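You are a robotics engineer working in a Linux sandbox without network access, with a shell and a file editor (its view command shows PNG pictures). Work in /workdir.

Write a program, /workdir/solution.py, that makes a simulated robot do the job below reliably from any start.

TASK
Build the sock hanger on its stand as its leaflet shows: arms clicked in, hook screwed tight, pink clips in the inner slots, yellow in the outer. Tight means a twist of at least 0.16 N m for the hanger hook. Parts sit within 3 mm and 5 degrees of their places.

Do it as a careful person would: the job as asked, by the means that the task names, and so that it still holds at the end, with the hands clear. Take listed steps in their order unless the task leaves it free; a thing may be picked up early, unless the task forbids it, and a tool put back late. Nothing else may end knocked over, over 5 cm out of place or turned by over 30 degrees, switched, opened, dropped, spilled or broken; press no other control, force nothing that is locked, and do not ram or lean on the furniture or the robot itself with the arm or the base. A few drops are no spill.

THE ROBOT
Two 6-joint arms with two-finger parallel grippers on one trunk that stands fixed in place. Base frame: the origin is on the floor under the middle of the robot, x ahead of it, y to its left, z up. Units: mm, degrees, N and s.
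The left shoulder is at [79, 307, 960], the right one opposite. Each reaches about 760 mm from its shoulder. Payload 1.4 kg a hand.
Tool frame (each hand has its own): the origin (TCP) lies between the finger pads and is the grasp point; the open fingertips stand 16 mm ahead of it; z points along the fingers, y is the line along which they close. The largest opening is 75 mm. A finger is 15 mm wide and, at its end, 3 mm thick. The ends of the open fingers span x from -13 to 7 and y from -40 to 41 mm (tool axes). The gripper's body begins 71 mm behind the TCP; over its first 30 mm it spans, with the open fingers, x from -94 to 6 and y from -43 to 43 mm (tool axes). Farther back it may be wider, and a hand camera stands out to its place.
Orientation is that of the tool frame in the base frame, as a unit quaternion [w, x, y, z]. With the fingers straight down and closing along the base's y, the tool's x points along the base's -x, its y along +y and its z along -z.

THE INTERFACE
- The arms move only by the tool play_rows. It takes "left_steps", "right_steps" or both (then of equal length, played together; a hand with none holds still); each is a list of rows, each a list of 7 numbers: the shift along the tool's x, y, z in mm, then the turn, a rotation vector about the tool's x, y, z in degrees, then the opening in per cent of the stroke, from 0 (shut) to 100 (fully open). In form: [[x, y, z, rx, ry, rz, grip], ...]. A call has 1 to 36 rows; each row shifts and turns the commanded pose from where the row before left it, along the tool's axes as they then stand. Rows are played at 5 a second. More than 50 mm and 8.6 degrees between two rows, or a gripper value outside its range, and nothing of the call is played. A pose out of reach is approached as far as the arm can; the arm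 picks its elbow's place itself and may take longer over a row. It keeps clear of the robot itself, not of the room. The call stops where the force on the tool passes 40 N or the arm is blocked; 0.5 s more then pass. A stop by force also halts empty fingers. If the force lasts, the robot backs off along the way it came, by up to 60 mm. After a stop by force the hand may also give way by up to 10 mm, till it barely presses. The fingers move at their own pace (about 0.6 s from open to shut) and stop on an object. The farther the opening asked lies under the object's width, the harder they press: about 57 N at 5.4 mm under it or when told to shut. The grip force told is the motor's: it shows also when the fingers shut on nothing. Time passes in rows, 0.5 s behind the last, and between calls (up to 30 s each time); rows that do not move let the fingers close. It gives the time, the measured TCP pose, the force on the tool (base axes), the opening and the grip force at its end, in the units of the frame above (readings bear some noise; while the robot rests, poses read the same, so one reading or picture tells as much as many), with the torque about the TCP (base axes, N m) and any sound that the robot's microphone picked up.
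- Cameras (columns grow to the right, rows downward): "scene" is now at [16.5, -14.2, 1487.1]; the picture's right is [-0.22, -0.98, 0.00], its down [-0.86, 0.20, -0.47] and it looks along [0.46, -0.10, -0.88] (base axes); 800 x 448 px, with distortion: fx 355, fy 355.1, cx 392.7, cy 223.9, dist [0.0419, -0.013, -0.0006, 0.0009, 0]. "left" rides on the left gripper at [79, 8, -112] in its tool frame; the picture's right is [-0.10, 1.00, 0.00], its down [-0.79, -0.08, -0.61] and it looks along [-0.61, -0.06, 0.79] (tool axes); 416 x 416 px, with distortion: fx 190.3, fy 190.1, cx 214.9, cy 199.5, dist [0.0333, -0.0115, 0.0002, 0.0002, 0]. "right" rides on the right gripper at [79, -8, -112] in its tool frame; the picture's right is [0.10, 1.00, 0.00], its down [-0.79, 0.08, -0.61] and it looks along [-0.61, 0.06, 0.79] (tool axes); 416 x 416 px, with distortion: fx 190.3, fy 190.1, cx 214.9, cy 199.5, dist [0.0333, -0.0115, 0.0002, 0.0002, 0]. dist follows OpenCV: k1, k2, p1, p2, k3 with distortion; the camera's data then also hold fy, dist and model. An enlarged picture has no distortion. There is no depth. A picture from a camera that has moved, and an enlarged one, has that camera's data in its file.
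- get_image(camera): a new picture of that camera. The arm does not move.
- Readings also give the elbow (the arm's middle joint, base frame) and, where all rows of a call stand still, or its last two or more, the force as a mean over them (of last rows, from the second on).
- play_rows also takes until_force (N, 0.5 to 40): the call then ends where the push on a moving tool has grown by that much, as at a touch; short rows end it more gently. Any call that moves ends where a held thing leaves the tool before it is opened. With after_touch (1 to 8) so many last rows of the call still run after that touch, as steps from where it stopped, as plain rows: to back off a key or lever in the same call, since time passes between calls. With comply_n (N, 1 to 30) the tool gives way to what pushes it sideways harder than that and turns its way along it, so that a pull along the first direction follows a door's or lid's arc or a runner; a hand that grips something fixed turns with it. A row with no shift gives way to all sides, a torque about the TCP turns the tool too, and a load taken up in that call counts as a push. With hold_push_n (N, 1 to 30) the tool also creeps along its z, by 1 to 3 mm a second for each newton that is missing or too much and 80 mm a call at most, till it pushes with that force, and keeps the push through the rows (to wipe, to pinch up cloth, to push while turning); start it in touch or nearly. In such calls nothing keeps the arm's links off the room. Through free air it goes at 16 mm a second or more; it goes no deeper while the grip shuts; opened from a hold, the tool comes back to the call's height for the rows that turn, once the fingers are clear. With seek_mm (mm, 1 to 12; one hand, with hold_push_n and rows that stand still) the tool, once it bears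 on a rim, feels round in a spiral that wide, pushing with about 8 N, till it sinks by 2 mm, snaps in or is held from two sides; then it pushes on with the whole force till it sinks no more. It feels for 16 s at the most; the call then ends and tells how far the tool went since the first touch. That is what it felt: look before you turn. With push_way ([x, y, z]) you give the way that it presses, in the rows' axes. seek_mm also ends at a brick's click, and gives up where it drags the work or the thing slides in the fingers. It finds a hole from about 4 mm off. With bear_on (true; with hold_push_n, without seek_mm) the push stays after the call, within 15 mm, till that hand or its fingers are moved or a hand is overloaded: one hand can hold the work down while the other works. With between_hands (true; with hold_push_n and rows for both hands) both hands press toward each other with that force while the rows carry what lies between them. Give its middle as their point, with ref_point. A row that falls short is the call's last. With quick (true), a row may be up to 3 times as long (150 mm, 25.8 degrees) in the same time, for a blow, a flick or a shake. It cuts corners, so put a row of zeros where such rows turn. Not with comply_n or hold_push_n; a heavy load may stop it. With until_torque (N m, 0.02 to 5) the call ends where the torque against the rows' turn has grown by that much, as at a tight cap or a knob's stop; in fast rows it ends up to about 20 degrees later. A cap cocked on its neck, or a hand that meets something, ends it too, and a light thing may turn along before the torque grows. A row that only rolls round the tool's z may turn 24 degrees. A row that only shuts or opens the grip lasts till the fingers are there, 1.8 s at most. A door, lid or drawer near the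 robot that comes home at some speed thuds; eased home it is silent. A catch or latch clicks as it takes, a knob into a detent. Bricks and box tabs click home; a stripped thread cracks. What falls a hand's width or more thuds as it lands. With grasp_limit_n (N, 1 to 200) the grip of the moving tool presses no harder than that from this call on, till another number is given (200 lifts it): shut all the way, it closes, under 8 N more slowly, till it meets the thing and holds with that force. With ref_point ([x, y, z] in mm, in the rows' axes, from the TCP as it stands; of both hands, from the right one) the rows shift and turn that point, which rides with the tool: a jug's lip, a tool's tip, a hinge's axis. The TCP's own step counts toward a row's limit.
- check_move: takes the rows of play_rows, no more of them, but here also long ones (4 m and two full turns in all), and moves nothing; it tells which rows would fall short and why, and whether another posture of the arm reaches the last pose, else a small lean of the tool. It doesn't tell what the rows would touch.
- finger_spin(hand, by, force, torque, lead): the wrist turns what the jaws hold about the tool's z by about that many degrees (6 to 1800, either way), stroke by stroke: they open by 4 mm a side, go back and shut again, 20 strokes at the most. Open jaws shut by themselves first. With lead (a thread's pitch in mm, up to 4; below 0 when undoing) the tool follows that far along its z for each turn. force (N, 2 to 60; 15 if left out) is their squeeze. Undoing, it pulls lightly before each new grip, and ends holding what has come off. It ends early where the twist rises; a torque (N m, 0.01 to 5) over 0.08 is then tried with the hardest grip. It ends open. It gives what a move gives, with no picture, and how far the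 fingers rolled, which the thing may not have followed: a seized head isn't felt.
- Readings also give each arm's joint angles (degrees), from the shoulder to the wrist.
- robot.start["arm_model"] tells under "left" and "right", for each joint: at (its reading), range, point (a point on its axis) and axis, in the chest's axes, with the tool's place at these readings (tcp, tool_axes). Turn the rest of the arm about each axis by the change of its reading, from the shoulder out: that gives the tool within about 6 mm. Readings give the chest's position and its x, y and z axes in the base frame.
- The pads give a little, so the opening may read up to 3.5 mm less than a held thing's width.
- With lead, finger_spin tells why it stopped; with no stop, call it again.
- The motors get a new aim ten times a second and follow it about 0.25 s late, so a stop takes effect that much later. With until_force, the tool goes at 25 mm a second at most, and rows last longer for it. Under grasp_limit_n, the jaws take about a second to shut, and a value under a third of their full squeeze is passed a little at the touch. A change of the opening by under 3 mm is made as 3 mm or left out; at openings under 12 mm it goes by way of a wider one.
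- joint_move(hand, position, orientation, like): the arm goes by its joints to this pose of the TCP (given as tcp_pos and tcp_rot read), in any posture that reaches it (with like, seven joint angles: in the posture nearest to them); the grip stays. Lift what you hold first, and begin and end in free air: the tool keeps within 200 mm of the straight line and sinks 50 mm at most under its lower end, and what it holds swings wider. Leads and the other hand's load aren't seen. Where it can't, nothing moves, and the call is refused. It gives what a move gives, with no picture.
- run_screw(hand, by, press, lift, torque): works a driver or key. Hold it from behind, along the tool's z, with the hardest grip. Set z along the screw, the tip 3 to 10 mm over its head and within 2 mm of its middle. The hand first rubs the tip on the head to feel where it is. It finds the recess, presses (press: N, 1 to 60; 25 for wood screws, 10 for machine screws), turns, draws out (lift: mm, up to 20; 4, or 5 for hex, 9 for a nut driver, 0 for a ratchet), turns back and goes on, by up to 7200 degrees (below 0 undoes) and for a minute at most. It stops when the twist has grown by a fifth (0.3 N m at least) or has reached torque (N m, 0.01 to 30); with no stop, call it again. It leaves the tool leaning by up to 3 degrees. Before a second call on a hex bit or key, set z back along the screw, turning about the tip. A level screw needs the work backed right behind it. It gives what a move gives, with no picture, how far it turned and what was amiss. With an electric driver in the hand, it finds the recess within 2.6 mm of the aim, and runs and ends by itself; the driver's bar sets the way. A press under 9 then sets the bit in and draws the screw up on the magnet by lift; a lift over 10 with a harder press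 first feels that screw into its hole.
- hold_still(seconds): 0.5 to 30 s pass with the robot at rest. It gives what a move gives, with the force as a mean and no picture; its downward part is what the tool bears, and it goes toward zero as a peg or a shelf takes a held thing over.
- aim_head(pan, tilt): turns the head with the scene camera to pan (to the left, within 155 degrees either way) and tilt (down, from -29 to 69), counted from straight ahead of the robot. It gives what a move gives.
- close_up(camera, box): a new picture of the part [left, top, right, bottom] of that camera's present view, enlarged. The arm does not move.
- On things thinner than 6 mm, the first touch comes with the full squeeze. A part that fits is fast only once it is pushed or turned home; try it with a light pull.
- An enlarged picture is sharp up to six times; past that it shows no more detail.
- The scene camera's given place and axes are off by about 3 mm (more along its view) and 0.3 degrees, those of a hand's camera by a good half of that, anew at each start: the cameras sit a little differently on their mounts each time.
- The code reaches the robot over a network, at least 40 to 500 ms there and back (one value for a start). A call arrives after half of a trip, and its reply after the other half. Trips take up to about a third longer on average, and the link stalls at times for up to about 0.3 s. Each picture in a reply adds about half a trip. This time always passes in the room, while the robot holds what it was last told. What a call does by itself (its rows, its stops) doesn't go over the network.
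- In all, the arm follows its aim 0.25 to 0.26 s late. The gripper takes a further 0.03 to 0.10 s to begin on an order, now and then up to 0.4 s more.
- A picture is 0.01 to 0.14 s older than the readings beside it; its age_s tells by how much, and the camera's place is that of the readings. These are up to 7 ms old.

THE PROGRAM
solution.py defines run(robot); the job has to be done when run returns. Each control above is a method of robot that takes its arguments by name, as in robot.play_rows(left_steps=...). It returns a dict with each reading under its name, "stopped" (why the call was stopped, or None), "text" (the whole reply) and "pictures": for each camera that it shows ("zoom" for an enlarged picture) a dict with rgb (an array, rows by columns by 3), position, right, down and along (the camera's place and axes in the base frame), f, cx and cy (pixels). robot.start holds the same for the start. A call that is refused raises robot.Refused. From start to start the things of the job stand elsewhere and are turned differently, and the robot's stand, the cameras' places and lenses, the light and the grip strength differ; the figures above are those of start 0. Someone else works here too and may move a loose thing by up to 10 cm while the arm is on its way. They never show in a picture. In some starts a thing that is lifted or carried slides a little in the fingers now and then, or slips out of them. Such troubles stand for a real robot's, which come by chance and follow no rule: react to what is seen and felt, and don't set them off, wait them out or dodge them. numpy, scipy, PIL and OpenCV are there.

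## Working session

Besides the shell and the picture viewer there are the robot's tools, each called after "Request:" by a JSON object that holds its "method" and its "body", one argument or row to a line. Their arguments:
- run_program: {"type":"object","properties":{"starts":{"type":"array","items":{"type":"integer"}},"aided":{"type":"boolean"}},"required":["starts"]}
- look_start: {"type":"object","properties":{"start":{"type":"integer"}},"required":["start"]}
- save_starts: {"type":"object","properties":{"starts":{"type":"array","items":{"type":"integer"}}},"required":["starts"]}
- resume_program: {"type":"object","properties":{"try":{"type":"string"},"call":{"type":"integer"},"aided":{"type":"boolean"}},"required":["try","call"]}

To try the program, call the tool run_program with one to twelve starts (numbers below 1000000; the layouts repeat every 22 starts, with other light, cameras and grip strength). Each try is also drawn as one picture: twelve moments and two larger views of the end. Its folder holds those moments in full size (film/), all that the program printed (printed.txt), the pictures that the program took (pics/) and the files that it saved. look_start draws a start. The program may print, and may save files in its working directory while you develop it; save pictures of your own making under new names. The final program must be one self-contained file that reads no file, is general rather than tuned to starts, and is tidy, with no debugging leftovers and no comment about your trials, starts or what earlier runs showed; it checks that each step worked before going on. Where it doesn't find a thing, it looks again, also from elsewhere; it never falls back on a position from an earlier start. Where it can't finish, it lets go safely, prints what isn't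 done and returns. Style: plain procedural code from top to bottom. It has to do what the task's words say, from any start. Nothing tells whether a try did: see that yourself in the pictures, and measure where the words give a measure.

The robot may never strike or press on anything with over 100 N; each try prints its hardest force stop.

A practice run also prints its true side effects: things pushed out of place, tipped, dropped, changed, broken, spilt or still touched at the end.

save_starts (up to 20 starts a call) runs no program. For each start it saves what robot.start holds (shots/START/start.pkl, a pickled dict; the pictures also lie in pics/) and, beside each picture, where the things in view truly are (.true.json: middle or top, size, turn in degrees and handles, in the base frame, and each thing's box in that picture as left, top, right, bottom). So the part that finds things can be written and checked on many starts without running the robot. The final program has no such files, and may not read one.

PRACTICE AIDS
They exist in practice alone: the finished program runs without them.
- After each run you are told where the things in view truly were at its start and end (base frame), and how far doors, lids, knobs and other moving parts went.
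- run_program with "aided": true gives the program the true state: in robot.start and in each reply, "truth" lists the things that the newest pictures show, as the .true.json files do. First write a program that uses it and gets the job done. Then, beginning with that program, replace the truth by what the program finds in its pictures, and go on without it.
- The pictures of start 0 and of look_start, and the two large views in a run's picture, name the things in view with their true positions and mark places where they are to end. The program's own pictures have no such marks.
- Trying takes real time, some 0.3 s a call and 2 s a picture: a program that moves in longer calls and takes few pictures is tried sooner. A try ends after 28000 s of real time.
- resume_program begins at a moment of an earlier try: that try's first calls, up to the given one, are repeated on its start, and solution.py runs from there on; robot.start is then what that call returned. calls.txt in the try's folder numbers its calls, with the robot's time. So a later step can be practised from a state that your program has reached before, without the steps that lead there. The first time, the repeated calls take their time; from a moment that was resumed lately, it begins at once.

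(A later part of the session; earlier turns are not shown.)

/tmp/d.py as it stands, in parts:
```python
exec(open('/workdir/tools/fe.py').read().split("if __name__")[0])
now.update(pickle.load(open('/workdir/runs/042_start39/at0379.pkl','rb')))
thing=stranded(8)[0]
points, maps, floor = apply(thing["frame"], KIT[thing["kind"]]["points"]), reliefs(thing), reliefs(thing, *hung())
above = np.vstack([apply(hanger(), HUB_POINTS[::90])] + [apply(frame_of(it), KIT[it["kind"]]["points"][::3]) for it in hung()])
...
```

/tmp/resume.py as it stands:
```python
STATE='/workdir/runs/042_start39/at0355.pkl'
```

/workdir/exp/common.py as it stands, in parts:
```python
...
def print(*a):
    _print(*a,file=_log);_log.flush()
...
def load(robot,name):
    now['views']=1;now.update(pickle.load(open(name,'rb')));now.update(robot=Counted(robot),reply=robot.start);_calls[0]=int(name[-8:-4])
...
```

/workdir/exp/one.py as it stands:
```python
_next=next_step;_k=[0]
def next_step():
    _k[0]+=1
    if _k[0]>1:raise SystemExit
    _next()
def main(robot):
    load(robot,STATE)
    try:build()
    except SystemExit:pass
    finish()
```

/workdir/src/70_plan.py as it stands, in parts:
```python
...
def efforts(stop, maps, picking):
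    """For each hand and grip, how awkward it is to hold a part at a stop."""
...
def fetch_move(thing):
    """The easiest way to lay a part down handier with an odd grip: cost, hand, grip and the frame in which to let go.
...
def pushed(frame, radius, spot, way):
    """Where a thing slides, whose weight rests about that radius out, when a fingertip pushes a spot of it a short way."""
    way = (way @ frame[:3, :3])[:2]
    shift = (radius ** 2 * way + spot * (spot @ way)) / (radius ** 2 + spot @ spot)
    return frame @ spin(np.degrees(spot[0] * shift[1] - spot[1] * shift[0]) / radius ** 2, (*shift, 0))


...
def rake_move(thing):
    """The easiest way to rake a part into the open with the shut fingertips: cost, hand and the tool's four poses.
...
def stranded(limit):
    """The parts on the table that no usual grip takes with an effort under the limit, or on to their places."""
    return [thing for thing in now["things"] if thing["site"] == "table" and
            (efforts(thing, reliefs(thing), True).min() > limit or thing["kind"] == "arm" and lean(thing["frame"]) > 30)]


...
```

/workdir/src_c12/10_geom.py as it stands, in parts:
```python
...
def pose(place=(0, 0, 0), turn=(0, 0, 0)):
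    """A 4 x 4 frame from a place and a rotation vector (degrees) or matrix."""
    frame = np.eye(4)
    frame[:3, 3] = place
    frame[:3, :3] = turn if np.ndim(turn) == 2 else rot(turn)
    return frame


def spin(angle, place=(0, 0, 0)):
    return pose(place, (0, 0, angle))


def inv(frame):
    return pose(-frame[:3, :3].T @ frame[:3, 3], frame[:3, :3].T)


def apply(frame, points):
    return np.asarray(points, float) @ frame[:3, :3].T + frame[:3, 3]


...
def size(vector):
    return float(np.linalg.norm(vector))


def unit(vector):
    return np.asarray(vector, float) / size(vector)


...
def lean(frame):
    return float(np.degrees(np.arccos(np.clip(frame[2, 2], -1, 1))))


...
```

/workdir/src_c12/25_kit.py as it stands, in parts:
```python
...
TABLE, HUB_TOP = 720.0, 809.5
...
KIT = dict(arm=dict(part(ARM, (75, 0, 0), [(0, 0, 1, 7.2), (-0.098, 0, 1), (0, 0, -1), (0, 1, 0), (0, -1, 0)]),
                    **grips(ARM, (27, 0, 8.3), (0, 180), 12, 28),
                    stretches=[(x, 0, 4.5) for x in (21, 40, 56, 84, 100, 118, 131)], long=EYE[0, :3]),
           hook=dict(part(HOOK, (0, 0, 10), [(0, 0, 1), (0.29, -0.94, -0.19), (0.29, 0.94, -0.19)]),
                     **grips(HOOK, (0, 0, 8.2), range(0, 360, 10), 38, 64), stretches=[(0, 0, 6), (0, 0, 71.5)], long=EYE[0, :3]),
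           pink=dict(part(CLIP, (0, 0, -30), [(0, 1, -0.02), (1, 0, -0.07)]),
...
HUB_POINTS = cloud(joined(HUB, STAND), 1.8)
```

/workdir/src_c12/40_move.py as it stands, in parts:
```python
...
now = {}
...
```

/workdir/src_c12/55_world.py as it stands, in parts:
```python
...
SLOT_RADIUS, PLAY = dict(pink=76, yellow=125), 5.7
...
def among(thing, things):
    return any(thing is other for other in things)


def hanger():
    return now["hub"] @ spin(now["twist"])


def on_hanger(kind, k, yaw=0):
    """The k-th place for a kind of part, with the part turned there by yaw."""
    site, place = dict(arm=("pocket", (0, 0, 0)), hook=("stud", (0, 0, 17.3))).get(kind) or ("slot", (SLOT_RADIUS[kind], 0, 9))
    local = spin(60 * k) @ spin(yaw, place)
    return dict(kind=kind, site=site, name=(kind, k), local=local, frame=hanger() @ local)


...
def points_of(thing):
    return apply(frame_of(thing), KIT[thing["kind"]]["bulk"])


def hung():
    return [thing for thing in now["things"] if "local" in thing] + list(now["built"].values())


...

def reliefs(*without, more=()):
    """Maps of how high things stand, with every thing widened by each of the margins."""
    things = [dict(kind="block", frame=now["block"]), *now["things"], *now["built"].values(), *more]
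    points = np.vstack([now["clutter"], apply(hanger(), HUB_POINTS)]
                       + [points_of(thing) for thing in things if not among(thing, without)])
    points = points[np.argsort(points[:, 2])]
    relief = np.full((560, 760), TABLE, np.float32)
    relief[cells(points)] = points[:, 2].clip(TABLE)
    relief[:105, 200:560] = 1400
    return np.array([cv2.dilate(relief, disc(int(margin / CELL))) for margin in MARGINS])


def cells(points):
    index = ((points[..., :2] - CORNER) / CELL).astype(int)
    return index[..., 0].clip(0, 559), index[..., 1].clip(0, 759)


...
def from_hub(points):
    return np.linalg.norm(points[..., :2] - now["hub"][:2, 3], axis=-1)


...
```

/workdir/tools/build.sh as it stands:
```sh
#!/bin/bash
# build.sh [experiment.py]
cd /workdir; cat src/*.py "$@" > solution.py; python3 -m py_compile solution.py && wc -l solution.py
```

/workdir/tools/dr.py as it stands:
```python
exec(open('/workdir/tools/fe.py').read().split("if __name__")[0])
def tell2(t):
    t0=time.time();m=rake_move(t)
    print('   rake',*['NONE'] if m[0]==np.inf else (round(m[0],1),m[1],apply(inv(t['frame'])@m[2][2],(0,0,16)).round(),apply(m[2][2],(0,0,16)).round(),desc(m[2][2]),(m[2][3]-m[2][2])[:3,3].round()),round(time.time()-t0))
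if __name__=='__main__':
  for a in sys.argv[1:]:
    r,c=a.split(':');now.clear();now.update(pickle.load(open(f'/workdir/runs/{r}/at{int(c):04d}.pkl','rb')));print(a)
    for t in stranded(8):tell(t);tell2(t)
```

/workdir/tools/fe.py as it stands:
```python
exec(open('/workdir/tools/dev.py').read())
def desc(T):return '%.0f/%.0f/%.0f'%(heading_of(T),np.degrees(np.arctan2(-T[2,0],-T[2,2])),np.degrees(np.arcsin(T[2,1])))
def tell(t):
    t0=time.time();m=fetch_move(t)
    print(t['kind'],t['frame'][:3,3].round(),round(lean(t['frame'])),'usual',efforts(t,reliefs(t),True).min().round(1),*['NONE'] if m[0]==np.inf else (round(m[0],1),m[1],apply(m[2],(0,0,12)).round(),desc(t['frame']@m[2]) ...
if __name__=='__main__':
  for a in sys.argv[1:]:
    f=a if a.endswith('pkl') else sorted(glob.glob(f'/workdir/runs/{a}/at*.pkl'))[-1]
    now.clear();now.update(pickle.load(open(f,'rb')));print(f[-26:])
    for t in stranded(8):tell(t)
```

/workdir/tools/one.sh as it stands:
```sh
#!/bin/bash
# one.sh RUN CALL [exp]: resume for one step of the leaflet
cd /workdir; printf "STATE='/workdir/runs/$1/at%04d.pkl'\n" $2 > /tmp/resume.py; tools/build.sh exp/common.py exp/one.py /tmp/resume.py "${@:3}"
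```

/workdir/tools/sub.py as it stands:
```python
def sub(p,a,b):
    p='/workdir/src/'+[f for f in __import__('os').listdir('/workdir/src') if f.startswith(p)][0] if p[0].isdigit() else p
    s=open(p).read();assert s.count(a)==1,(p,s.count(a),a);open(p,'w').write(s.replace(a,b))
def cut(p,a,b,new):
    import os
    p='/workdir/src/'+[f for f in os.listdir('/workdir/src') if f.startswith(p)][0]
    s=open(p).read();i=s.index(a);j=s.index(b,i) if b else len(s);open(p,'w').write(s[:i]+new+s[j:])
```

```bash
cd /workdir; python3 - <<'EOF'
import sys;sys.path.insert(0,'/workdir/tools')
from sub import *
sub('55','''def reliefs(*without, more=()):
    """Maps of how high things stand, with every thing widened by each of the margins."""
    things = [dict(kind="block", frame=now["block"]), *now["things"], *now["built"].values(), *more]
    points = np.vstack([now["clutter"], apply(hanger(), HUB_POINTS)]
                       + [points_of(thing) for thing in things if not among(thing, without)])''','''def reliefs(*without, more=(), under=False):
    """Maps of how high things stand, with every thing widened by each of the margins; with under, the hanger is left out."""
    things = [dict(kind="block", frame=now["block"]), *now["things"], *now["built"].values(), *more]
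    points = np.vstack([now["clutter"], apply(hanger(), HUB_POINTS[HUB_POINTS[:, 2] < (-30 if under else 30)])]
                       + [points_of(thing) for thing in things if not among(thing, without) and not (under and "local" in thing)])''')
sub('70','reliefs(thing, *hung())','reliefs(thing, under=True)')
EOF
python3 tools/dr.py 042_start39:303 042_start39:379; sed -i 's/reliefs(thing, \*hung())/reliefs(thing,under=True)/; s/0379/0303/' /tmp/d.py; python3 /tmp/d.py | cut -c1-260
```

```text
042_start39:303
arm [475. -30. 734.] 6 usual inf NONE 2
   rake 0.6 right [115.  26.   7.] [ 507. -144.  728.] -75/12/40 [-128.   74.    0.] 25
042_start39:379
arm [468. -28. 745.] 11 usual inf NONE 2
   rake NONE 3
[507.53 -69.2  809.5 ]
[476. -52. 737.] left 0 [] 24 [(np.float64(-7.531461613462751), array([-113.14, -113.14,    0.  ])), (np.float64(-6.343562111641549), array([-90.,   0.,   0.]))]
[476. -52. 737.] right 0 [] 24 [(np.float64(-7.531461613462751), array([-113.14, -113.14,    0.  ])), (np.float64(-6.343562111641549), array([-90.,   0.,   0.]))]
[477. -71. 734.] left 0 [] 24 [(np.float64(-13.52614876612168), array([-113.14, -113.14,    0.  ])), (np.float64(-12.32385566327144), array([-106.07, -106.07,    0.  ]))]
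[477. -71. 734.] right 0 [] 24 [(np.float64(-13.52614876612168), array([-113.14, -113.14,    0.  ])), (np.float64(-12.32385566327144), array([-106.07, -106.07,    0.  ]))]
[478. -87. 733.] left 122 ['-150/-36/20', '-150/-24/20', '-150/-24/40', '-135/-36/20', '-135/-24/20', '-135/-12/20', '-135/-24/40', '-135/-12/40'] 24 [(np.float64(-16.48689048329518), array([-154.55,   41.41,    0.  ])), (np.float64(-16.384292698857998), array
[478. -87. 733.] right 210 ['-90/-24/40', '-90/-12/40', '-75/-0/40', '-45/24/40', '-45/36/40', '-45/48/40', '-30/36/40', '-30/48/40'] 24 [(np.float64(-16.48689048329518), array([-154.55,   41.41,    0.  ])), (np.float64(-16.384292698857998), array([-138.56,  -
[ 479. -114.  729.] left 105 ['-150/-24/20', '-150/-12/20', '-150/-24/40', '-150/-12/40', '-135/-12/20', '-135/-12/40', '-135/-0/40', '-120/-24/40'] 24 [(np.float64(-17.22787478743875), array([-160.,    0.,    0.])), (np.float64(-16.97524788605925), array([-15
[ 479. -114.  729.] right 191 ['-105/-24/40', '-90/-12/40', '-75/-0/40', '-60/12/40', '-60/24/40', '-60/36/40', '-60/48/40', '-45/24/40'] 24 [(np.float64(-17.22787478743875), array([-160.,    0.,    0.])), (np.float64(-16.97524788605925), array([-150.,    0., 
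[ 480. -130.  728.] left 93 ['-150/-24/20', '-150/-12/20', '-150/-24/40', '-150/-12/40', '-135/-12/20', '-135/-0/40', '-120/-24/40', '-75/12/40'] 24 [(np.float64(-13.443428834041466), array([-144.89,   38.82,    0.  ])), (np.float64(-12.38343572070313), array(
[ 480. -130.  728.] right 169 ['-90/-0/40', '-75/-0/40', '-75/12/40', '-60/12/40', '-60/24/40', '-60/36/40', '-45/36/20', '-45/48/20'] 24 [(np.float64(-13.443428834041466), array([-144.89,   38.82,    0.  ])), (np.float64(-12.38343572070313), array([-135.23,  
[ 480. -148.  726.] left 82 ['-150/-24/20', '-150/-12/20', '-120/-12/40', '-60/24/40', '-60/36/40', '-45/36/20', '-45/48/20', '-45/36/40'] 24 [(np.float64(-3.7919384515055956), array([-129.9,   75. ,    0. ])), (np.float64(-3.295420240120875), array([-25.98, -
[ 480. -148.  726.] right 151 ['-75/12/40', '-60/24/40', '-60/36/40', '-45/36/20', '-45/48/20', '-45/36/40', '-30/36/20', '-30/48/20'] 24 [(np.float64(-3.7919384515055956), array([-129.9,   75. ,    0. ])), (np.float64(-3.295420240120875), array([-25.98, -15. 
[ 481. -161.  724.] left 79 ['-150/-12/20', '-120/-12/40', '-105/-0/40', '-75/36/40', '-60/36/20', '-60/48/20', '-60/36/40', '-45/36/20'] 24 [(np.float64(-3.0818975358208327), array([-25.98, -15.  ,   0.  ])), (np.float64(-2.741419740333557), array([-19.32,  -
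[ 481. -161.  724.] right 144 ['-75/36/40', '-60/36/20', '-60/48/20', '-60/36/40', '-45/36/20', '-45/48/20', '-30/48/20', '-15/48/0'] 24 [(np.float64(-3.0818975358208327), array([-25.98, -15.  ,   0.  ])), (np.float64(-2.741419740333557), array([-19.32,  -5.18
```

```bash
cd /workdir; cat > tools/mc.py <<'EOF'
exec(open('/workdir/tools/fe.py').read().split("if __name__")[0])
from scipy.spatial import cKDTree
kind=sys.argv[1];seed=int(sys.argv[2]);N=int(sys.argv[3]);rng=np.random.default_rng(seed)
files=sorted(glob.glob('/workdir/runs/042_*/at*.pkl')+glob.glob('/workdir/runs/041_*/at*.pkl'))
def simulate(t,poses):
    pts=apply(t['frame'],KIT[t['kind']]['points']);tip=apply(poses[2],(0,0,16));way=unit((poses[3]-poses[2])[:3,3]);L=size((poses[3]-poses[2])[:3,3])
    spots=apply(t['frame'],KIT[t['kind']]['stretches']);d=(spots-tip)*(1,1,0);spot=spots[np.linalg.norm(np.cross(d,way),axis=1).argmin()];L-=(spot-tip)@way
    middle=pose(pts.mean(0));frame=middle;lever=(spot-middle[:3,3])[:2]
    for _ in range(int(L/10+.5)):frame=pushed(frame,1.2*size(pts[:,:2].std(0)),lever,10*way)
    t['frame']=frame@inv(middle)@t['frame']
n=0
while n<N:
    f=files[rng.integers(len(files))];now.clear();now.update(pickle.load(open(f,'rb')));now['shunned']=[]
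    nb=len(now['built'])
    if not (nb<6 if kind=='arm' else nb==6 if kind=='hook' else nb>6):continue
    src=[t for t in now['things'] if t['kind']==kind and t['site'] in('table','hole')]
    if not src:continue
    t=src[rng.integers(len(src))];now['things']=[o for o in now['things'] if o is not t]
    floor=reliefs(under=True)[0];a=apply(t['frame'],KIT[kind]['middle']);b=now['hub'][:3,3]
    if kind in SLOT_RADIUS:b=on_hanger(kind,rng.integers(6))['frame'][:3,3]
    for _ in range(200):
        p=a+(b-a)*rng.random()+rng.normal(size=3)*35;rests=KIT[kind]['rests'][kind=='arm':]
        fr=spin(rng.random()*360,(p[0],p[1],TABLE))@rests[rng.integers(len(rests))];pts=apply(fr,KIT[kind]['points'])
        if (floor[cells(pts)]<=TABLE+8.5).all():break
    else:continue
    n+=1;t=dict(kind=kind,site='table',frame=fr,fallen=True);now['things'].append(t);out=[];t0=time.time()
    for k in range(5):
        u=efforts(t,reliefs(t),True).min()
        if not among(t,stranded(8)):out.append('usual');break
        c=fetch_move(t)[0]
        if c<45:out.append('fetch%.0f'%c);break
        m=rake_move(t) if among(t,stranded(20)) else (np.inf,)
        if m[0]<np.inf:out.append('rake%.0f'%m[0]);simulate(t,m[2]);continue
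        out.append('fetch%.0f'%c if c<np.inf else 'usual%.0f'%u if u<np.inf and lean(fr)<30 else 'STUCK');break
    else:out.append('LOOP')
    print(f[14:-4],nb,'r',round(from_hub(pts).min()),round(from_hub(pts).max()),fr[:2,3].round(),round(lean(fr)),out,round(time.time()-t0),flush=True)
    if out[-1] in('STUCK','LOOP'):pickle.dump(now,open(f'/tmp/mc_{kind}_{seed}_{n}.pkl','wb'))
EOF
export OMP_NUM_THREADS=1 OPENBLAS_NUM_THREADS=1
(timeout 500 python3 tools/mc.py arm 1 60 > /tmp/mc_arm.txt 2>&1 &); timeout 500 python3 tools/mc.py pink 1 60 > /tmp/mc_pink.txt 2>&1; cat /tmp/mc_arm.txt /tmp/mc_pink.txt
```

```text
042_start43/at0105 1 r 38 86 [709. -79.] 6 ['STUCK'] 4
042_start24/at0068 0 r 30 80 [ 596. -155.] 6 ['fetch10'] 2
041_start13/at0122 2 r 118 221 [578. 255.] 180 ['fetch25'] 2
042_start39/at0083 0 r 62 154 [377.  30.] 90 ['fetch10'] 5
042_start33/at0195 4 r 17 138 [567. 130.] 90 ['rake2', 'fetch13'] 24
042_start24/at0155 1 r 49 93 [602.  28.] 180 ['rake-6', 'fetch21'] 7
042_start33/at0274 5 r 188 227 [379. -37.] 90 ['fetch9'] 7
041_start16/at0578 5 r 34 152 [565. -38.] 90 ['fetch30'] 2
041_start16/at0509 4 r 56 152 [508.  94.] 180 ['STUCK'] 11
042_start24/at0364 5 r 54 120 [676. -96.] 180 ['STUCK'] 3
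041_start16/at0528 4 r 59 126 [485. -34.] 180 ['rake-11', 'fetch40'] 23
042_start31/at0140 1 r 52 97 [ 486. -151.] 90 ['fetch16'] 2
041_start13/at0225 4 r 24 114 [407. -45.] 90 ['fetch12'] 2
042_start43/at0235 3 r 187 294 [435. 173.] 90 ['fetch10'] 3
042_start41/at0217 4 r 249 306 [473. 120.] 180 ['fetch38'] 2
042_start43/at0169 3 r 27 103 [ 512. -124.] 90 ['STUCK'] 5
041_start13/at0051 0 r 162 242 [510. 197.] 6 ['usual'] 0
041_start6/at0342 3 r 96 156 [376.  15.] 90 ['fetch18'] 3
042_start41/at0051 0 r 100 204 [426.  53.] 6 ['usual'] 0
042_start42/at0397 5 r 16 111 [ 481. -120.] 90 ['STUCK'] 4
041_start12/at0227 0 r 61 135 [ 455. -126.] 6 ['fetch2'] 2
042_start43/at0359 5 r 28 100 [ 571. -109.] 6 ['rake2', 'rake-4', 'rake4', 'usual'] 84
041_start6/at0159 1 r 17 65 [498.   4.] 90 ['rake6', 'rake18', 'rake25', 'rake-4', 'STUCK'] 21
041_start12/at0332 0 r 99 211 [459. -59.] 90 ['fetch11'] 3
042_start42/at0431 5 r 58 109 [508.  46.] 90 ['STUCK'] 8
041_start15/at0149 1 r 122 177 [434.  72.] 180 ['fetch9'] 3
042_start38/at0066 0 r 53 106 [643. -52.] 180 ['rake-4', 'rake6', 'STUCK'] 15
041_start13/at0256 5 r 87 115 [542. 140.] 90 ['fetch12'] 3
041_start6/at0214 2 r 15 87 [455.   9.] 90 ['rake17', 'rake-3', 'rake-1', 'fetch15'] 20
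042_start42/at0290 3 r 135 255 [469.  65.] 90 ['fetch18'] 3
041_start12/at0186 0 r 74 119 [606. -75.] 90 ['fetch22'] 3
042_start42/at0211 2 r 266 369 [306.  48.] 180 ['fetch9'] 3
042_start41/at0247 5 r 77 105 [635. -50.] 90 ['fetch29'] 2
041_start6/at0186 2 r 32 122 [551. -47.] 6 ['rake3', 'fetch2'] 11
042_start31/at0140 1 r 66 106 [465.  -4.] 90 ['fetch11'] 2
041_start12/at0786 4 r 20 82 [553. -71.] 90 ['STUCK'] 3
042_start24/at0381 5 r 211 241 [453. 100.] 6 ['usual'] 0
042_start41/at0137 2 r 46 167 [534. -96.] 90 ['fetch18'] 6
042_start42/at0374 5 r 116 193 [ 587. -138.] 90 ['STUCK'] 6
042_start42/at0290 3 r 75 117 [481.  42.] 90 ['fetch16'] 3
041_start13/at0256 5 r 16 88 [565. 115.] 90 ['rake25', 'rake0', 'rake1', 'fetch11'] 45
042_start41/at0167 3 r 20 142 [512.  32.] 6 ['fetch5'] 2
041_start15/at0149 1 r 128 177 [650.  87.] 90 ['fetch15'] 4
042_start39/at0324 4 r 83 177 [ 386. -211.] 90 ['fetch10'] 3
042_start39/at0569 5 r 23 82 [ 484. -161.] 90 ['STUCK'] 4
041_start16/at0327 0 r 100 222 [466. -72.] 90 ['fetch12'] 5
042_start39/at0379 5 r 18 111 [499. -31.] 180 ['STUCK'] 3
042_start41/at0167 3 r 185 245 [489. 121.] 90 ['fetch10'] 6
042_start42/at0605 5 r 23 142 [575. -29.] 90 ['STUCK'] 4
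042_start42/at0565 5 r 35 100 [532.  88.] 90 ['STUCK'] 6
041_start12/at0710 2 r 141 254 [509.   8.] 90 ['fetch18'] 3
041_start15/at0256 3 r 33 115 [564. -16.] 180 ['STUCK'] 3
042_start33/at0113 2 r 143 254 [567. 113.] 90 ['fetch15'] 4
042_start41/at0051 0 r 197 219 [368. -12.] 90 ['fetch11'] 5
042_start43/at0263 3 r 54 156 [472.  16.] 6 ['usual'] 0
042_start31/at0261 5 r 31 94 [527. -12.] 180 ['STUCK'] 3
042_start42/at0499 5 r 28 105 [546.  30.] 180 ['STUCK'] 4
041_start15/at0095 0 r 31 148 [551. -37.] 90 ['fetch18'] 5
042_start31/at0068 0 r 21 83 [566. -13.] 90 ['fetch22'] 3
041_start15/at0179 2 r 87 205 [414. 100.] 90 ['fetch10'] 4
041_start9/at0663 7 r 165 249 [ 387. -234.] 91 ['usual'] 0
042_start41/at0740 11 r 91 134 [ 556. -216.] 91 ['STUCK'] 12
041_start13/at0783 12 r 99 137 [567. -52.] 94 ['STUCK'] 11
041_start12/at1253 10 r 102 128 [ 418. -140.] 94 ['STUCK'] 11
041_start16/at1247 11 r 44 130 [445. -12.] 91 ['rake-11', 'usual'] 14
041_start15/at0940 12 r 52 95 [476. -42.] 91 ['STUCK'] 17
041_start13/at0572 7 r 119 141 [559. -87.] 91 ['STUCK'] 10
042_start31/at0739 9 r 107 135 [ 438. -118.] 91 ['usual'] 0
041_start15/at0940 12 r 76 141 [583.  61.] 91 ['fetch9'] 12
041_start12/at1328 12 r 76 111 [ 543. -204.] 91 ['STUCK'] 14
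041_start13/at0748 11 r 143 201 [ 445. -146.] 94 ['fetch7'] 9
041_start15/at0864 10 r 93 117 [ 605. -162.] 94 ['STUCK'] 13
042_start31/at0892 10 r 119 194 [ 462. -228.] 91 ['fetch7'] 12
042_start24/at0797 7 r 70 138 [ 658. -189.] 94 ['rake12', 'STUCK'] 22
042_start33/at0771 9 r 87 109 [700. -54.] 91 ['STUCK'] 13
041_start16/at1077 8 r 72 128 [ 657. -112.] 91 ['STUCK'] 12
041_start12/at1353 12 r 67 118 [ 432. -178.] 91 ['STUCK'] 11
042_start43/at0952 9 r 56 90 [537. -51.] 91 ['STUCK'] 11
042_start31/at1060 12 r 118 195 [ 443. -136.] 91 ['fetch3'] 11
041_start13/at0715 10 r 140 198 [ 465. -148.] 94 ['STUCK'] 10
041_start16/at1004 7 r 28 73 [ 555. -124.] 91 ['STUCK'] 12
041_start9/at0702 8 r 90 121 [ 605. -158.] 91 ['STUCK'] 14
041_start13/at0783 12 r 170 221 [ 452. -137.] 94 ['usual'] 0
042_start31/at0646 8 r 43 122 [502. -81.] 94 ['STUCK'] 27
041_start6/at0850 11 r 107 193 [ 467. -246.] 91 ['fetch6'] 11
042_start33/at0696 7 r 89 125 [ 632. -108.] 91 ['rake5', 'STUCK'] 29
041_start15/at0988 12 r 64 107 [ 476. -118.] 91 ['STUCK'] 14
042_start43/at0758 7 r 146 161 [ 668. -214.] 94 ['STUCK'] 12
041_start13/at0748 11 r 131 161 [554. -94.] 94 ['STUCK'] 11
042_start41/at0776 12 r 112 153 [ 578. -234.] 94 ['fetch6'] 12
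041_start15/at1108 12 r 125 211 [636. 115.] 94 ['fetch4'] 13
042_start24/at0797 7 r 91 116 [ 541. -139.] 94 ['STUCK'] 11
041_start15/at0864 10 r 91 154 [ 650. -101.] 94 ['STUCK'] 13
042_start33/at0839 11 r 52 126 [ 676. -108.] 91 ['STUCK'] 13
041_start12/at1562 14 r 194 210 [412.  44.] 91 ['usual'] 0
042_start41/at0704 10 r 86 166 [ 599. -205.] 94 ['STUCK'] 13
042_start31/at0606 7 r 60 116 [ 497. -106.] 91 ['STUCK'] 14
042_start41/at0588 7 r 38 122 [ 501. -212.] 91 ['STUCK'] 12
042_start24/at0797 7 r 70 99 [ 565. -134.] 91 ['STUCK'] 10
042_start33/at0696 7 r 124 146 [736. -62.] 94 ['STUCK'] 13
```

```bash
cd /workdir; for f in 026_start1 029_start3 029_start4 029_start6 033_start7 037_start10 037_start5 039_start1 039_start3 039_start8; do echo $f $(grep -E "^[0-9.]+ (arm|hook|pink|yellow|fetch)|slipped|left the tool|not seen in the fingers" runs/$f/log.txt | awk '{ if ($0 ~ /left the tool/) printf "[LEFT] "; else if ($0 ~ /slipped/) printf "[SLIP] "; else if ($0 ~ /not seen/) printf "[UNSEEN] "; else printf "%s ", substr($2,1,1) }'); done; grep -h "left the tool" runs/0*/log.txt | cut -c1-250; for f in 042_start39 042_start42 042_start43 039_start1 039_start3 039_start8; do echo $f; grep -h -i -E "slip|drop|slid" runs/$f/printed.txt runs/$f/calls.txt | cut -c1-200; done
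```

```text
026_start1 a [LEFT]
029_start3 a a a a a a a a h h h h [LEFT] p p [UNSEEN] p p p p [UNSEEN] p p [UNSEEN] p p
029_start4 a a [LEFT] a a a a a h h h p p p p p p
029_start6 a a a a a a a a h p p [UNSEEN] p [UNSEEN] p
033_start7 h a a a a a a [UNSEEN] a a a a a a a [LEFT]
037_start10 f f [UNSEEN] a a a h h h a a a a h h h
037_start5 f a a a a a a a a [LEFT] a a a a
039_start1 a a a a a a a a a [SLIP] [LEFT] [LEFT] a h h p p p p p p y y y y y y
039_start3 a a a a a a [LEFT] a a a h h h p p p p p p p y y y y y y y
039_start8 a a a a a a a a a [LEFT] [LEFT] a h h
   play#62 <genexpr>  l t 78.2 [282.87 114.65 796.46]  F [-0.5  0.3 -0.5] op 0.0 stopped in row 3 (left hand): the held thing left the tool; the commanded pose is now the measured one ['stopped in row 3 (left hand): the held thing left the tool; the 
   play#604 release  r t 961.5 [547.13 -16.66 872.37]  F [ 3.4  1.7 -0.2] op 36.6 stopped in row 4 (right hand): the held thing left the tool; the commanded pose is now the measured one ['stopped in row 4 (right hand): the held thing left the tool; t
   play#155 <genexpr>  r t 250.0 [369.08 299.97 774.64]  F [ 2.2  4.  -0.8] op 0.0 stopped in row 3 (right hand): the held thing left the tool; the commanded pose is now the measured one ['stopped in row 3 (right hand): the held thing left the tool; 
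   play#430 travel  l t 636.4 [559.84  77.41 890.44]  F [ 0.8 -0.6 -0.3] op 0.0 stopped in row 19 (left hand): the held thing left the tool; the commanded pose is now the measured one ['heard: thud', 'stopped in row 19 (left hand): the held thing lef
   play#339 travel  r t 609.1 [326.51 252.53 905.63]  F [-1.4 -1.   0. ] op 0.0 stopped in row 5 (right hand): the held thing left the tool; the commanded pose is now the measured one ['heard: thud, thud', 'stopped in row 5 (right hand): the held thi
   play#282 travel  l t 416.6 [273.77 329.13 790.74]  F [ 0.1  1.  -0.5] op 0.0 stopped in row 1 (left hand): the held thing left the tool; the commanded pose is now the measured one ['stopped in row 1 (left hand): the held thing left the tool; the c
SETBACK the left hand stopped on its way: stopped in row 1 (left hand): the held thing left the tool; the commanded pose is now the measured one
   play#244 <genexpr>  l t 391.8 [514.06 265.96 796.04]  F [ 4.3 -1.4 -1.1] op 0.0 stopped in row 3 (left hand): the held thing left the tool; the commanded pose is now the measured one ['stopped in row 3 (left hand): the held thing left the tool; th
   play#364 travel  r t 570.5 [358.22  35.4  796.07]  F [ 0.7  0.4 -0.4] op 0.0 stopped in row 4 (right hand): the held thing left the tool; the commanded pose is now the measured one ['stopped in row 4 (right hand): the held thing left the tool; the
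SETBACK the right hand stopped on its way: stopped in row 4 (right hand): the held thing left the tool; the commanded pose is now the measured one
   play#295 <genexpr>  l t 576.8 [417.58 293.76 777.52]  F [ 0.6  1.  -2.2] op 0.0 stopped in row 3 (left hand): the held thing left the tool; the commanded pose is now the measured one ['stopped in row 3 (left hand): the held thing left the tool; th
   play#61 <genexpr>  l t 91.7 [427.12  96.87 797.43]  F [-0.5 -0.2 -1.6] op 0.0 stopped in row 3 (left hand): the held thing left the tool; the commanded pose is now the measured one ['stopped in row 3 (left hand): the held thing left the tool; the 
042_start39
['Setback: a part slipped out of the right han', 'Setback: a part slipped out of the right han', 'Setback: no way was found to bring the next', 'Setback: no way was found to bring the next', 'Setback:
042_start42
['Setback: a part slipped out of the right han', 'Setback: a part slipped out of the left hand', 'Setback: no way was found to bring the next', 'Setback: no way was found to bring the next', 'pink par
042_start43
['Setback: a part slipped out of the right han', 'arm part is not where it was seen', 'arm part is not where it was seen', 'Setback: a part slipped out of the right han', "hand's camera does not make 
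039_start1
['the arm part has slipped', 'the left hand stopped on its way: stopped in row 1 (', '']
039_start3
039_start8
```

```bash
cd /workdir; tools/one.sh 042_start39 303
```

```text
2356 solution.py
```

Request:
{"method": "resume_program", "body": {
  "try": "042_start39",
  "call": 303,
  "aided": true
}}

```text
start 39: the program ran to its end; ended at 717 s after 133 calls; force stops 0; side effects: none; picture: runs/045_start39/film.png
truly, at the start (base frame, mm): hanger arm middle [323.0, 101.0, 738.0], turned -96.0 degrees; pink hanger clip middle [408.0, -250.0, 769.0], turned -59.0 degrees; yellow hanger clip middle [430.0, -288.0, 769.0], turned -59.0 degrees; hanger arm middle [371.0, 96.0, 738.0], turned -96.0 degrees; pink hanger clip middle [468.0, -266.0, 769.0], turned -59.0 degrees; yellow hanger clip middle [446.0, -228.0, 769.0], turned -59.0 degrees; hanger arm middle [418.0, 91.0, 738.0], turned -96.0 degrees; pink hanger clip middle [483.0, -205.0, 769.0], turned -59.0 degrees; yellow hanger clip middle [506.0, -243.0, 769.0], turned -59.0 degrees; hanger arm middle [466.0, 85.0, 738.0], turned -96.0 degrees; pink hanger clip middle [544.0, -221.0, 769.0], turned -59.0 degrees; yellow hanger clip middle [521.0, -183.0, 769.0], turned -59.0 degrees; hanger arm middle [514.0, 80.0, 738.0], turned -96.0 degrees; pink hanger clip middle [559.0, -160.0, 769.0], turned -59.0 degrees; yellow hanger clip middle [582.0, -198.0, 769.0], turned -59.0 degrees; hanger arm middle [561.0, 75.0, 738.0], turned -96.0 degrees
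truly, at the end (base frame, mm): hanger arm middle [441.0, -31.0, 810.0], turned 150.0 degrees; pink hanger clip middle [420.0, -268.0, 769.0], turned -68.0 degrees; yellow hanger clip middle [436.0, -309.0, 769.0], turned -68.0 degrees; hanger arm middle [504.0, -146.0, 810.0], turned -90.0 degrees; pink hanger clip middle [477.0, -293.0, 769.0], turned -68.0 degrees; yellow hanger clip middle [461.0, -252.0, 769.0], turned -69.0 degrees; hanger arm middle [439.0, -107.0, 810.0], turned -149.0 degrees; pink hanger clip middle [502.0, -236.0, 769.0], turned -68.0 degrees; yellow hanger clip middle [518.0, -277.0, 769.0], turned -69.0 degrees; hanger arm middle [507.0, 5.0, 810.0], turned 90.0 degrees; pink hanger clip middle [559.0, -261.0, 769.0], turned -68.0 degrees; yellow hanger clip middle [543.0, -220.0, 769.0], turned -68.0 degrees; hanger arm middle [571.0, -34.0, 810.0], turned 30.0 degrees; pink hanger clip middle [584.0, -204.0, 769.0], turned -68.0 degrees; yellow hanger clip middle [600.0, -245.0, 769.0], turned -68.0 degrees; hanger arm middle [570.0, -109.0, 810.0], turned -30.0 degrees
['Not done: 1 hook part(s) not in place, 6 pin']
calls 436 real 408 built 6
```

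```bash
cd /workdir; grep -v -E "^   (check|lying|leaflet|placed)" runs/045_start39/log.txt | cut -c1-220 | head -40
```

```text
survey [('arm', [475.0, -30.0, 735.0], 7), ('arm', [575.0, 152.0, 737.0], 0), ('hook', [495.0, 191.0, 741.0], 101)] 12 built 4 twist -0.2
leaflet 72.7 [0. 0. 0.]
block 2.0 [0. 0. 0.]
cost 0.6
483.4 rake arm [475. -30. 735.] right [115.  26.   7.] -75 [ 0.64 -0.75] [-128.17   74.      0.  ]
   way 25 [1007, 935, 930, 925, 921, 917, 916, 916, 918, 902, 910, 875, 795] 3.0
   fit 1 find r 0.93 461 [ 1.34 -3.41  8.39  0.51  3.85  2.04]
raked r t 540.2 [375.17 -69.01 745.36] [ 6.71  1.36  4.07  0.68 -1.38 -0.84] F [ 2.9  0.3 -2.2] op 0.0  
   way 22 [752, 832, 912, 903, 918, 914, 913, 914, 917, 921, 925, 930, 972] 3.0
survey [('arm', [378.0, 23.0, 733.0], 5), ('arm', [575.0, 152.0, 737.0], 0), ('hook', [495.0, 191.0, 741.0], 101)] 12 built 4 twist -0.2
cost 0.4
554.0 fetch arm [378.  23. 733.] 5 right -> [357.   5. 734.] 6 [100.   0.   7.] [-0.   -0.81] [ 0.   -0.81]
   way 21 [1009, 935, 914, 913, 913, 914, 875, 795] 2.0
   fit 2 find r 0.95 389 [-0.52  0.77 -0.8  -0.14  0.28  0.25]
   fit 3 find r 0.78 346 [-0.47 -0.17 -0.21 -0.59 -0.1   0.1 ]
   fit 4 in_hand r 0.89 191 [ 1.01 -0.56 -0.78  0.67 -0.36  0.16]
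   way 17 [764, 782, 782, 770] 1.0
   fit 5 in_hand r 0.87 190 [-0.67  0.01 -0.11  0.63  0.23 -0.02]
   way 18 [776, 856, 915, 913, 912, 912, 914, 936, 1010] 2.0
survey [('arm', [575.0, 152.0, 737.0], 0), ('arm', [356.0, 2.0, 733.0], 6), ('hook', [495.0, 191.0, 741.0], 101)] 12 built 4 twist -0.2
--- call 358 real 329
595.4 arm table [575. 152. 737.] left -> pocket ('arm', 5)   -30 45 [1.2, 8.0]
   way 18 [1010, 930, 920, 929, 931, 928, 920, 909, 867, 790] 2.0
   fit 6 find l 0.91 413 [ 0.83  0.09  2.1  -0.22  0.   -0.01]
   fit 7 find l 0.86 355 [ 0.07 -0.66 -1.3  -0.25 -0.2   0.08]
   fit 8 in_hand l 0.88 121 [ 0.69  0.63 -0.27 -0.08  0.1  -0.4 ]
   way 145 [796, 829, 881, 894, 909, 910, 895, 882, 893] 23.0
   fit 9 in_hand l 0.93 122 [-0.13  0.02  0.03 -0.04  0.1   0.06]
   fit 10 see_hub l 0.77 826 [-0.98 -0.84 -0.23 -0.15  0.07 -0.07]
   fit 11 see_hub l 0.81 771 [ 0.18 -0.44 -0.18 -0.24 -0.07  0.04]
down l t 645.1 [524.43 -79.2  828.82] [ 1.44 -0.2   1.11  0.    0.1   0.34] F [-0.5  0.1  0.8] op 10.6  
   play#386 into_pocket 10 l t 647.3 [524.56 -79.75 826.11]  F [-4.   3.2 12.2] op 10.6  
peg 0 [25.81  0.2  -1.57]
   play#387 into_pocket 26 l t 649.5 [525.01 -78.6  821.87]  F [-12.8  10.3  26.1] op 10.6  ['heard: snap']
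--- call 390 real 362
654.0 arm table [356.   2. 733.] right -> pocket ('arm', 3)   30 45 [1.2]
   way 7 [862, 905, 911, 913, 912, 907, 922, 1010] 1.0
   way 19 [1007, 922, 913, 909, 909, 913, 920, 862, 782] 2.0
   fit 12 find r 0.89 247 [-0.5  -0.37 -1.32  0.05 -0.19  0.25]
   fit 13 find r 0.78 242 [-1.51  1.03  0.53 -0.71  0.8  -0.12]
```

```bash
cd /workdir; tools/build.sh exp/common.py exp/tl.py; cat tools/ov.sh tools/lg.sh
```

```text
2371 solution.py
#!/bin/bash
grep -v '^ *File\|^    [ ~^a-z(]\|^$\|^   fit\|^   play\|^down\|^stroke\|^   check\|^   settle\|^   way\|^   leaflet\|^leaflet\|^block\|^survey' /workdir/runs/$1/log.txt | sed 's/  */ /g;s/\. / /g;s/\.\]/]/g' | awk '/^--- call/{printf "#%s ",$3;next}1' | cut -c1-130 | uniq -f1
#!/bin/bash
# lg.sh RUN from-call to-call : log between the given planning moments
awk -v a=$2 -v b=${3:-99999} '/^--- call/{c=$3} c>=a&&c<=b' /workdir/runs/$1/log.txt | grep -v '^ *File\|^    [ ~^a-z(]\|^$' | sed 's/  */ /g' | cut -c1-${W:-170}
```

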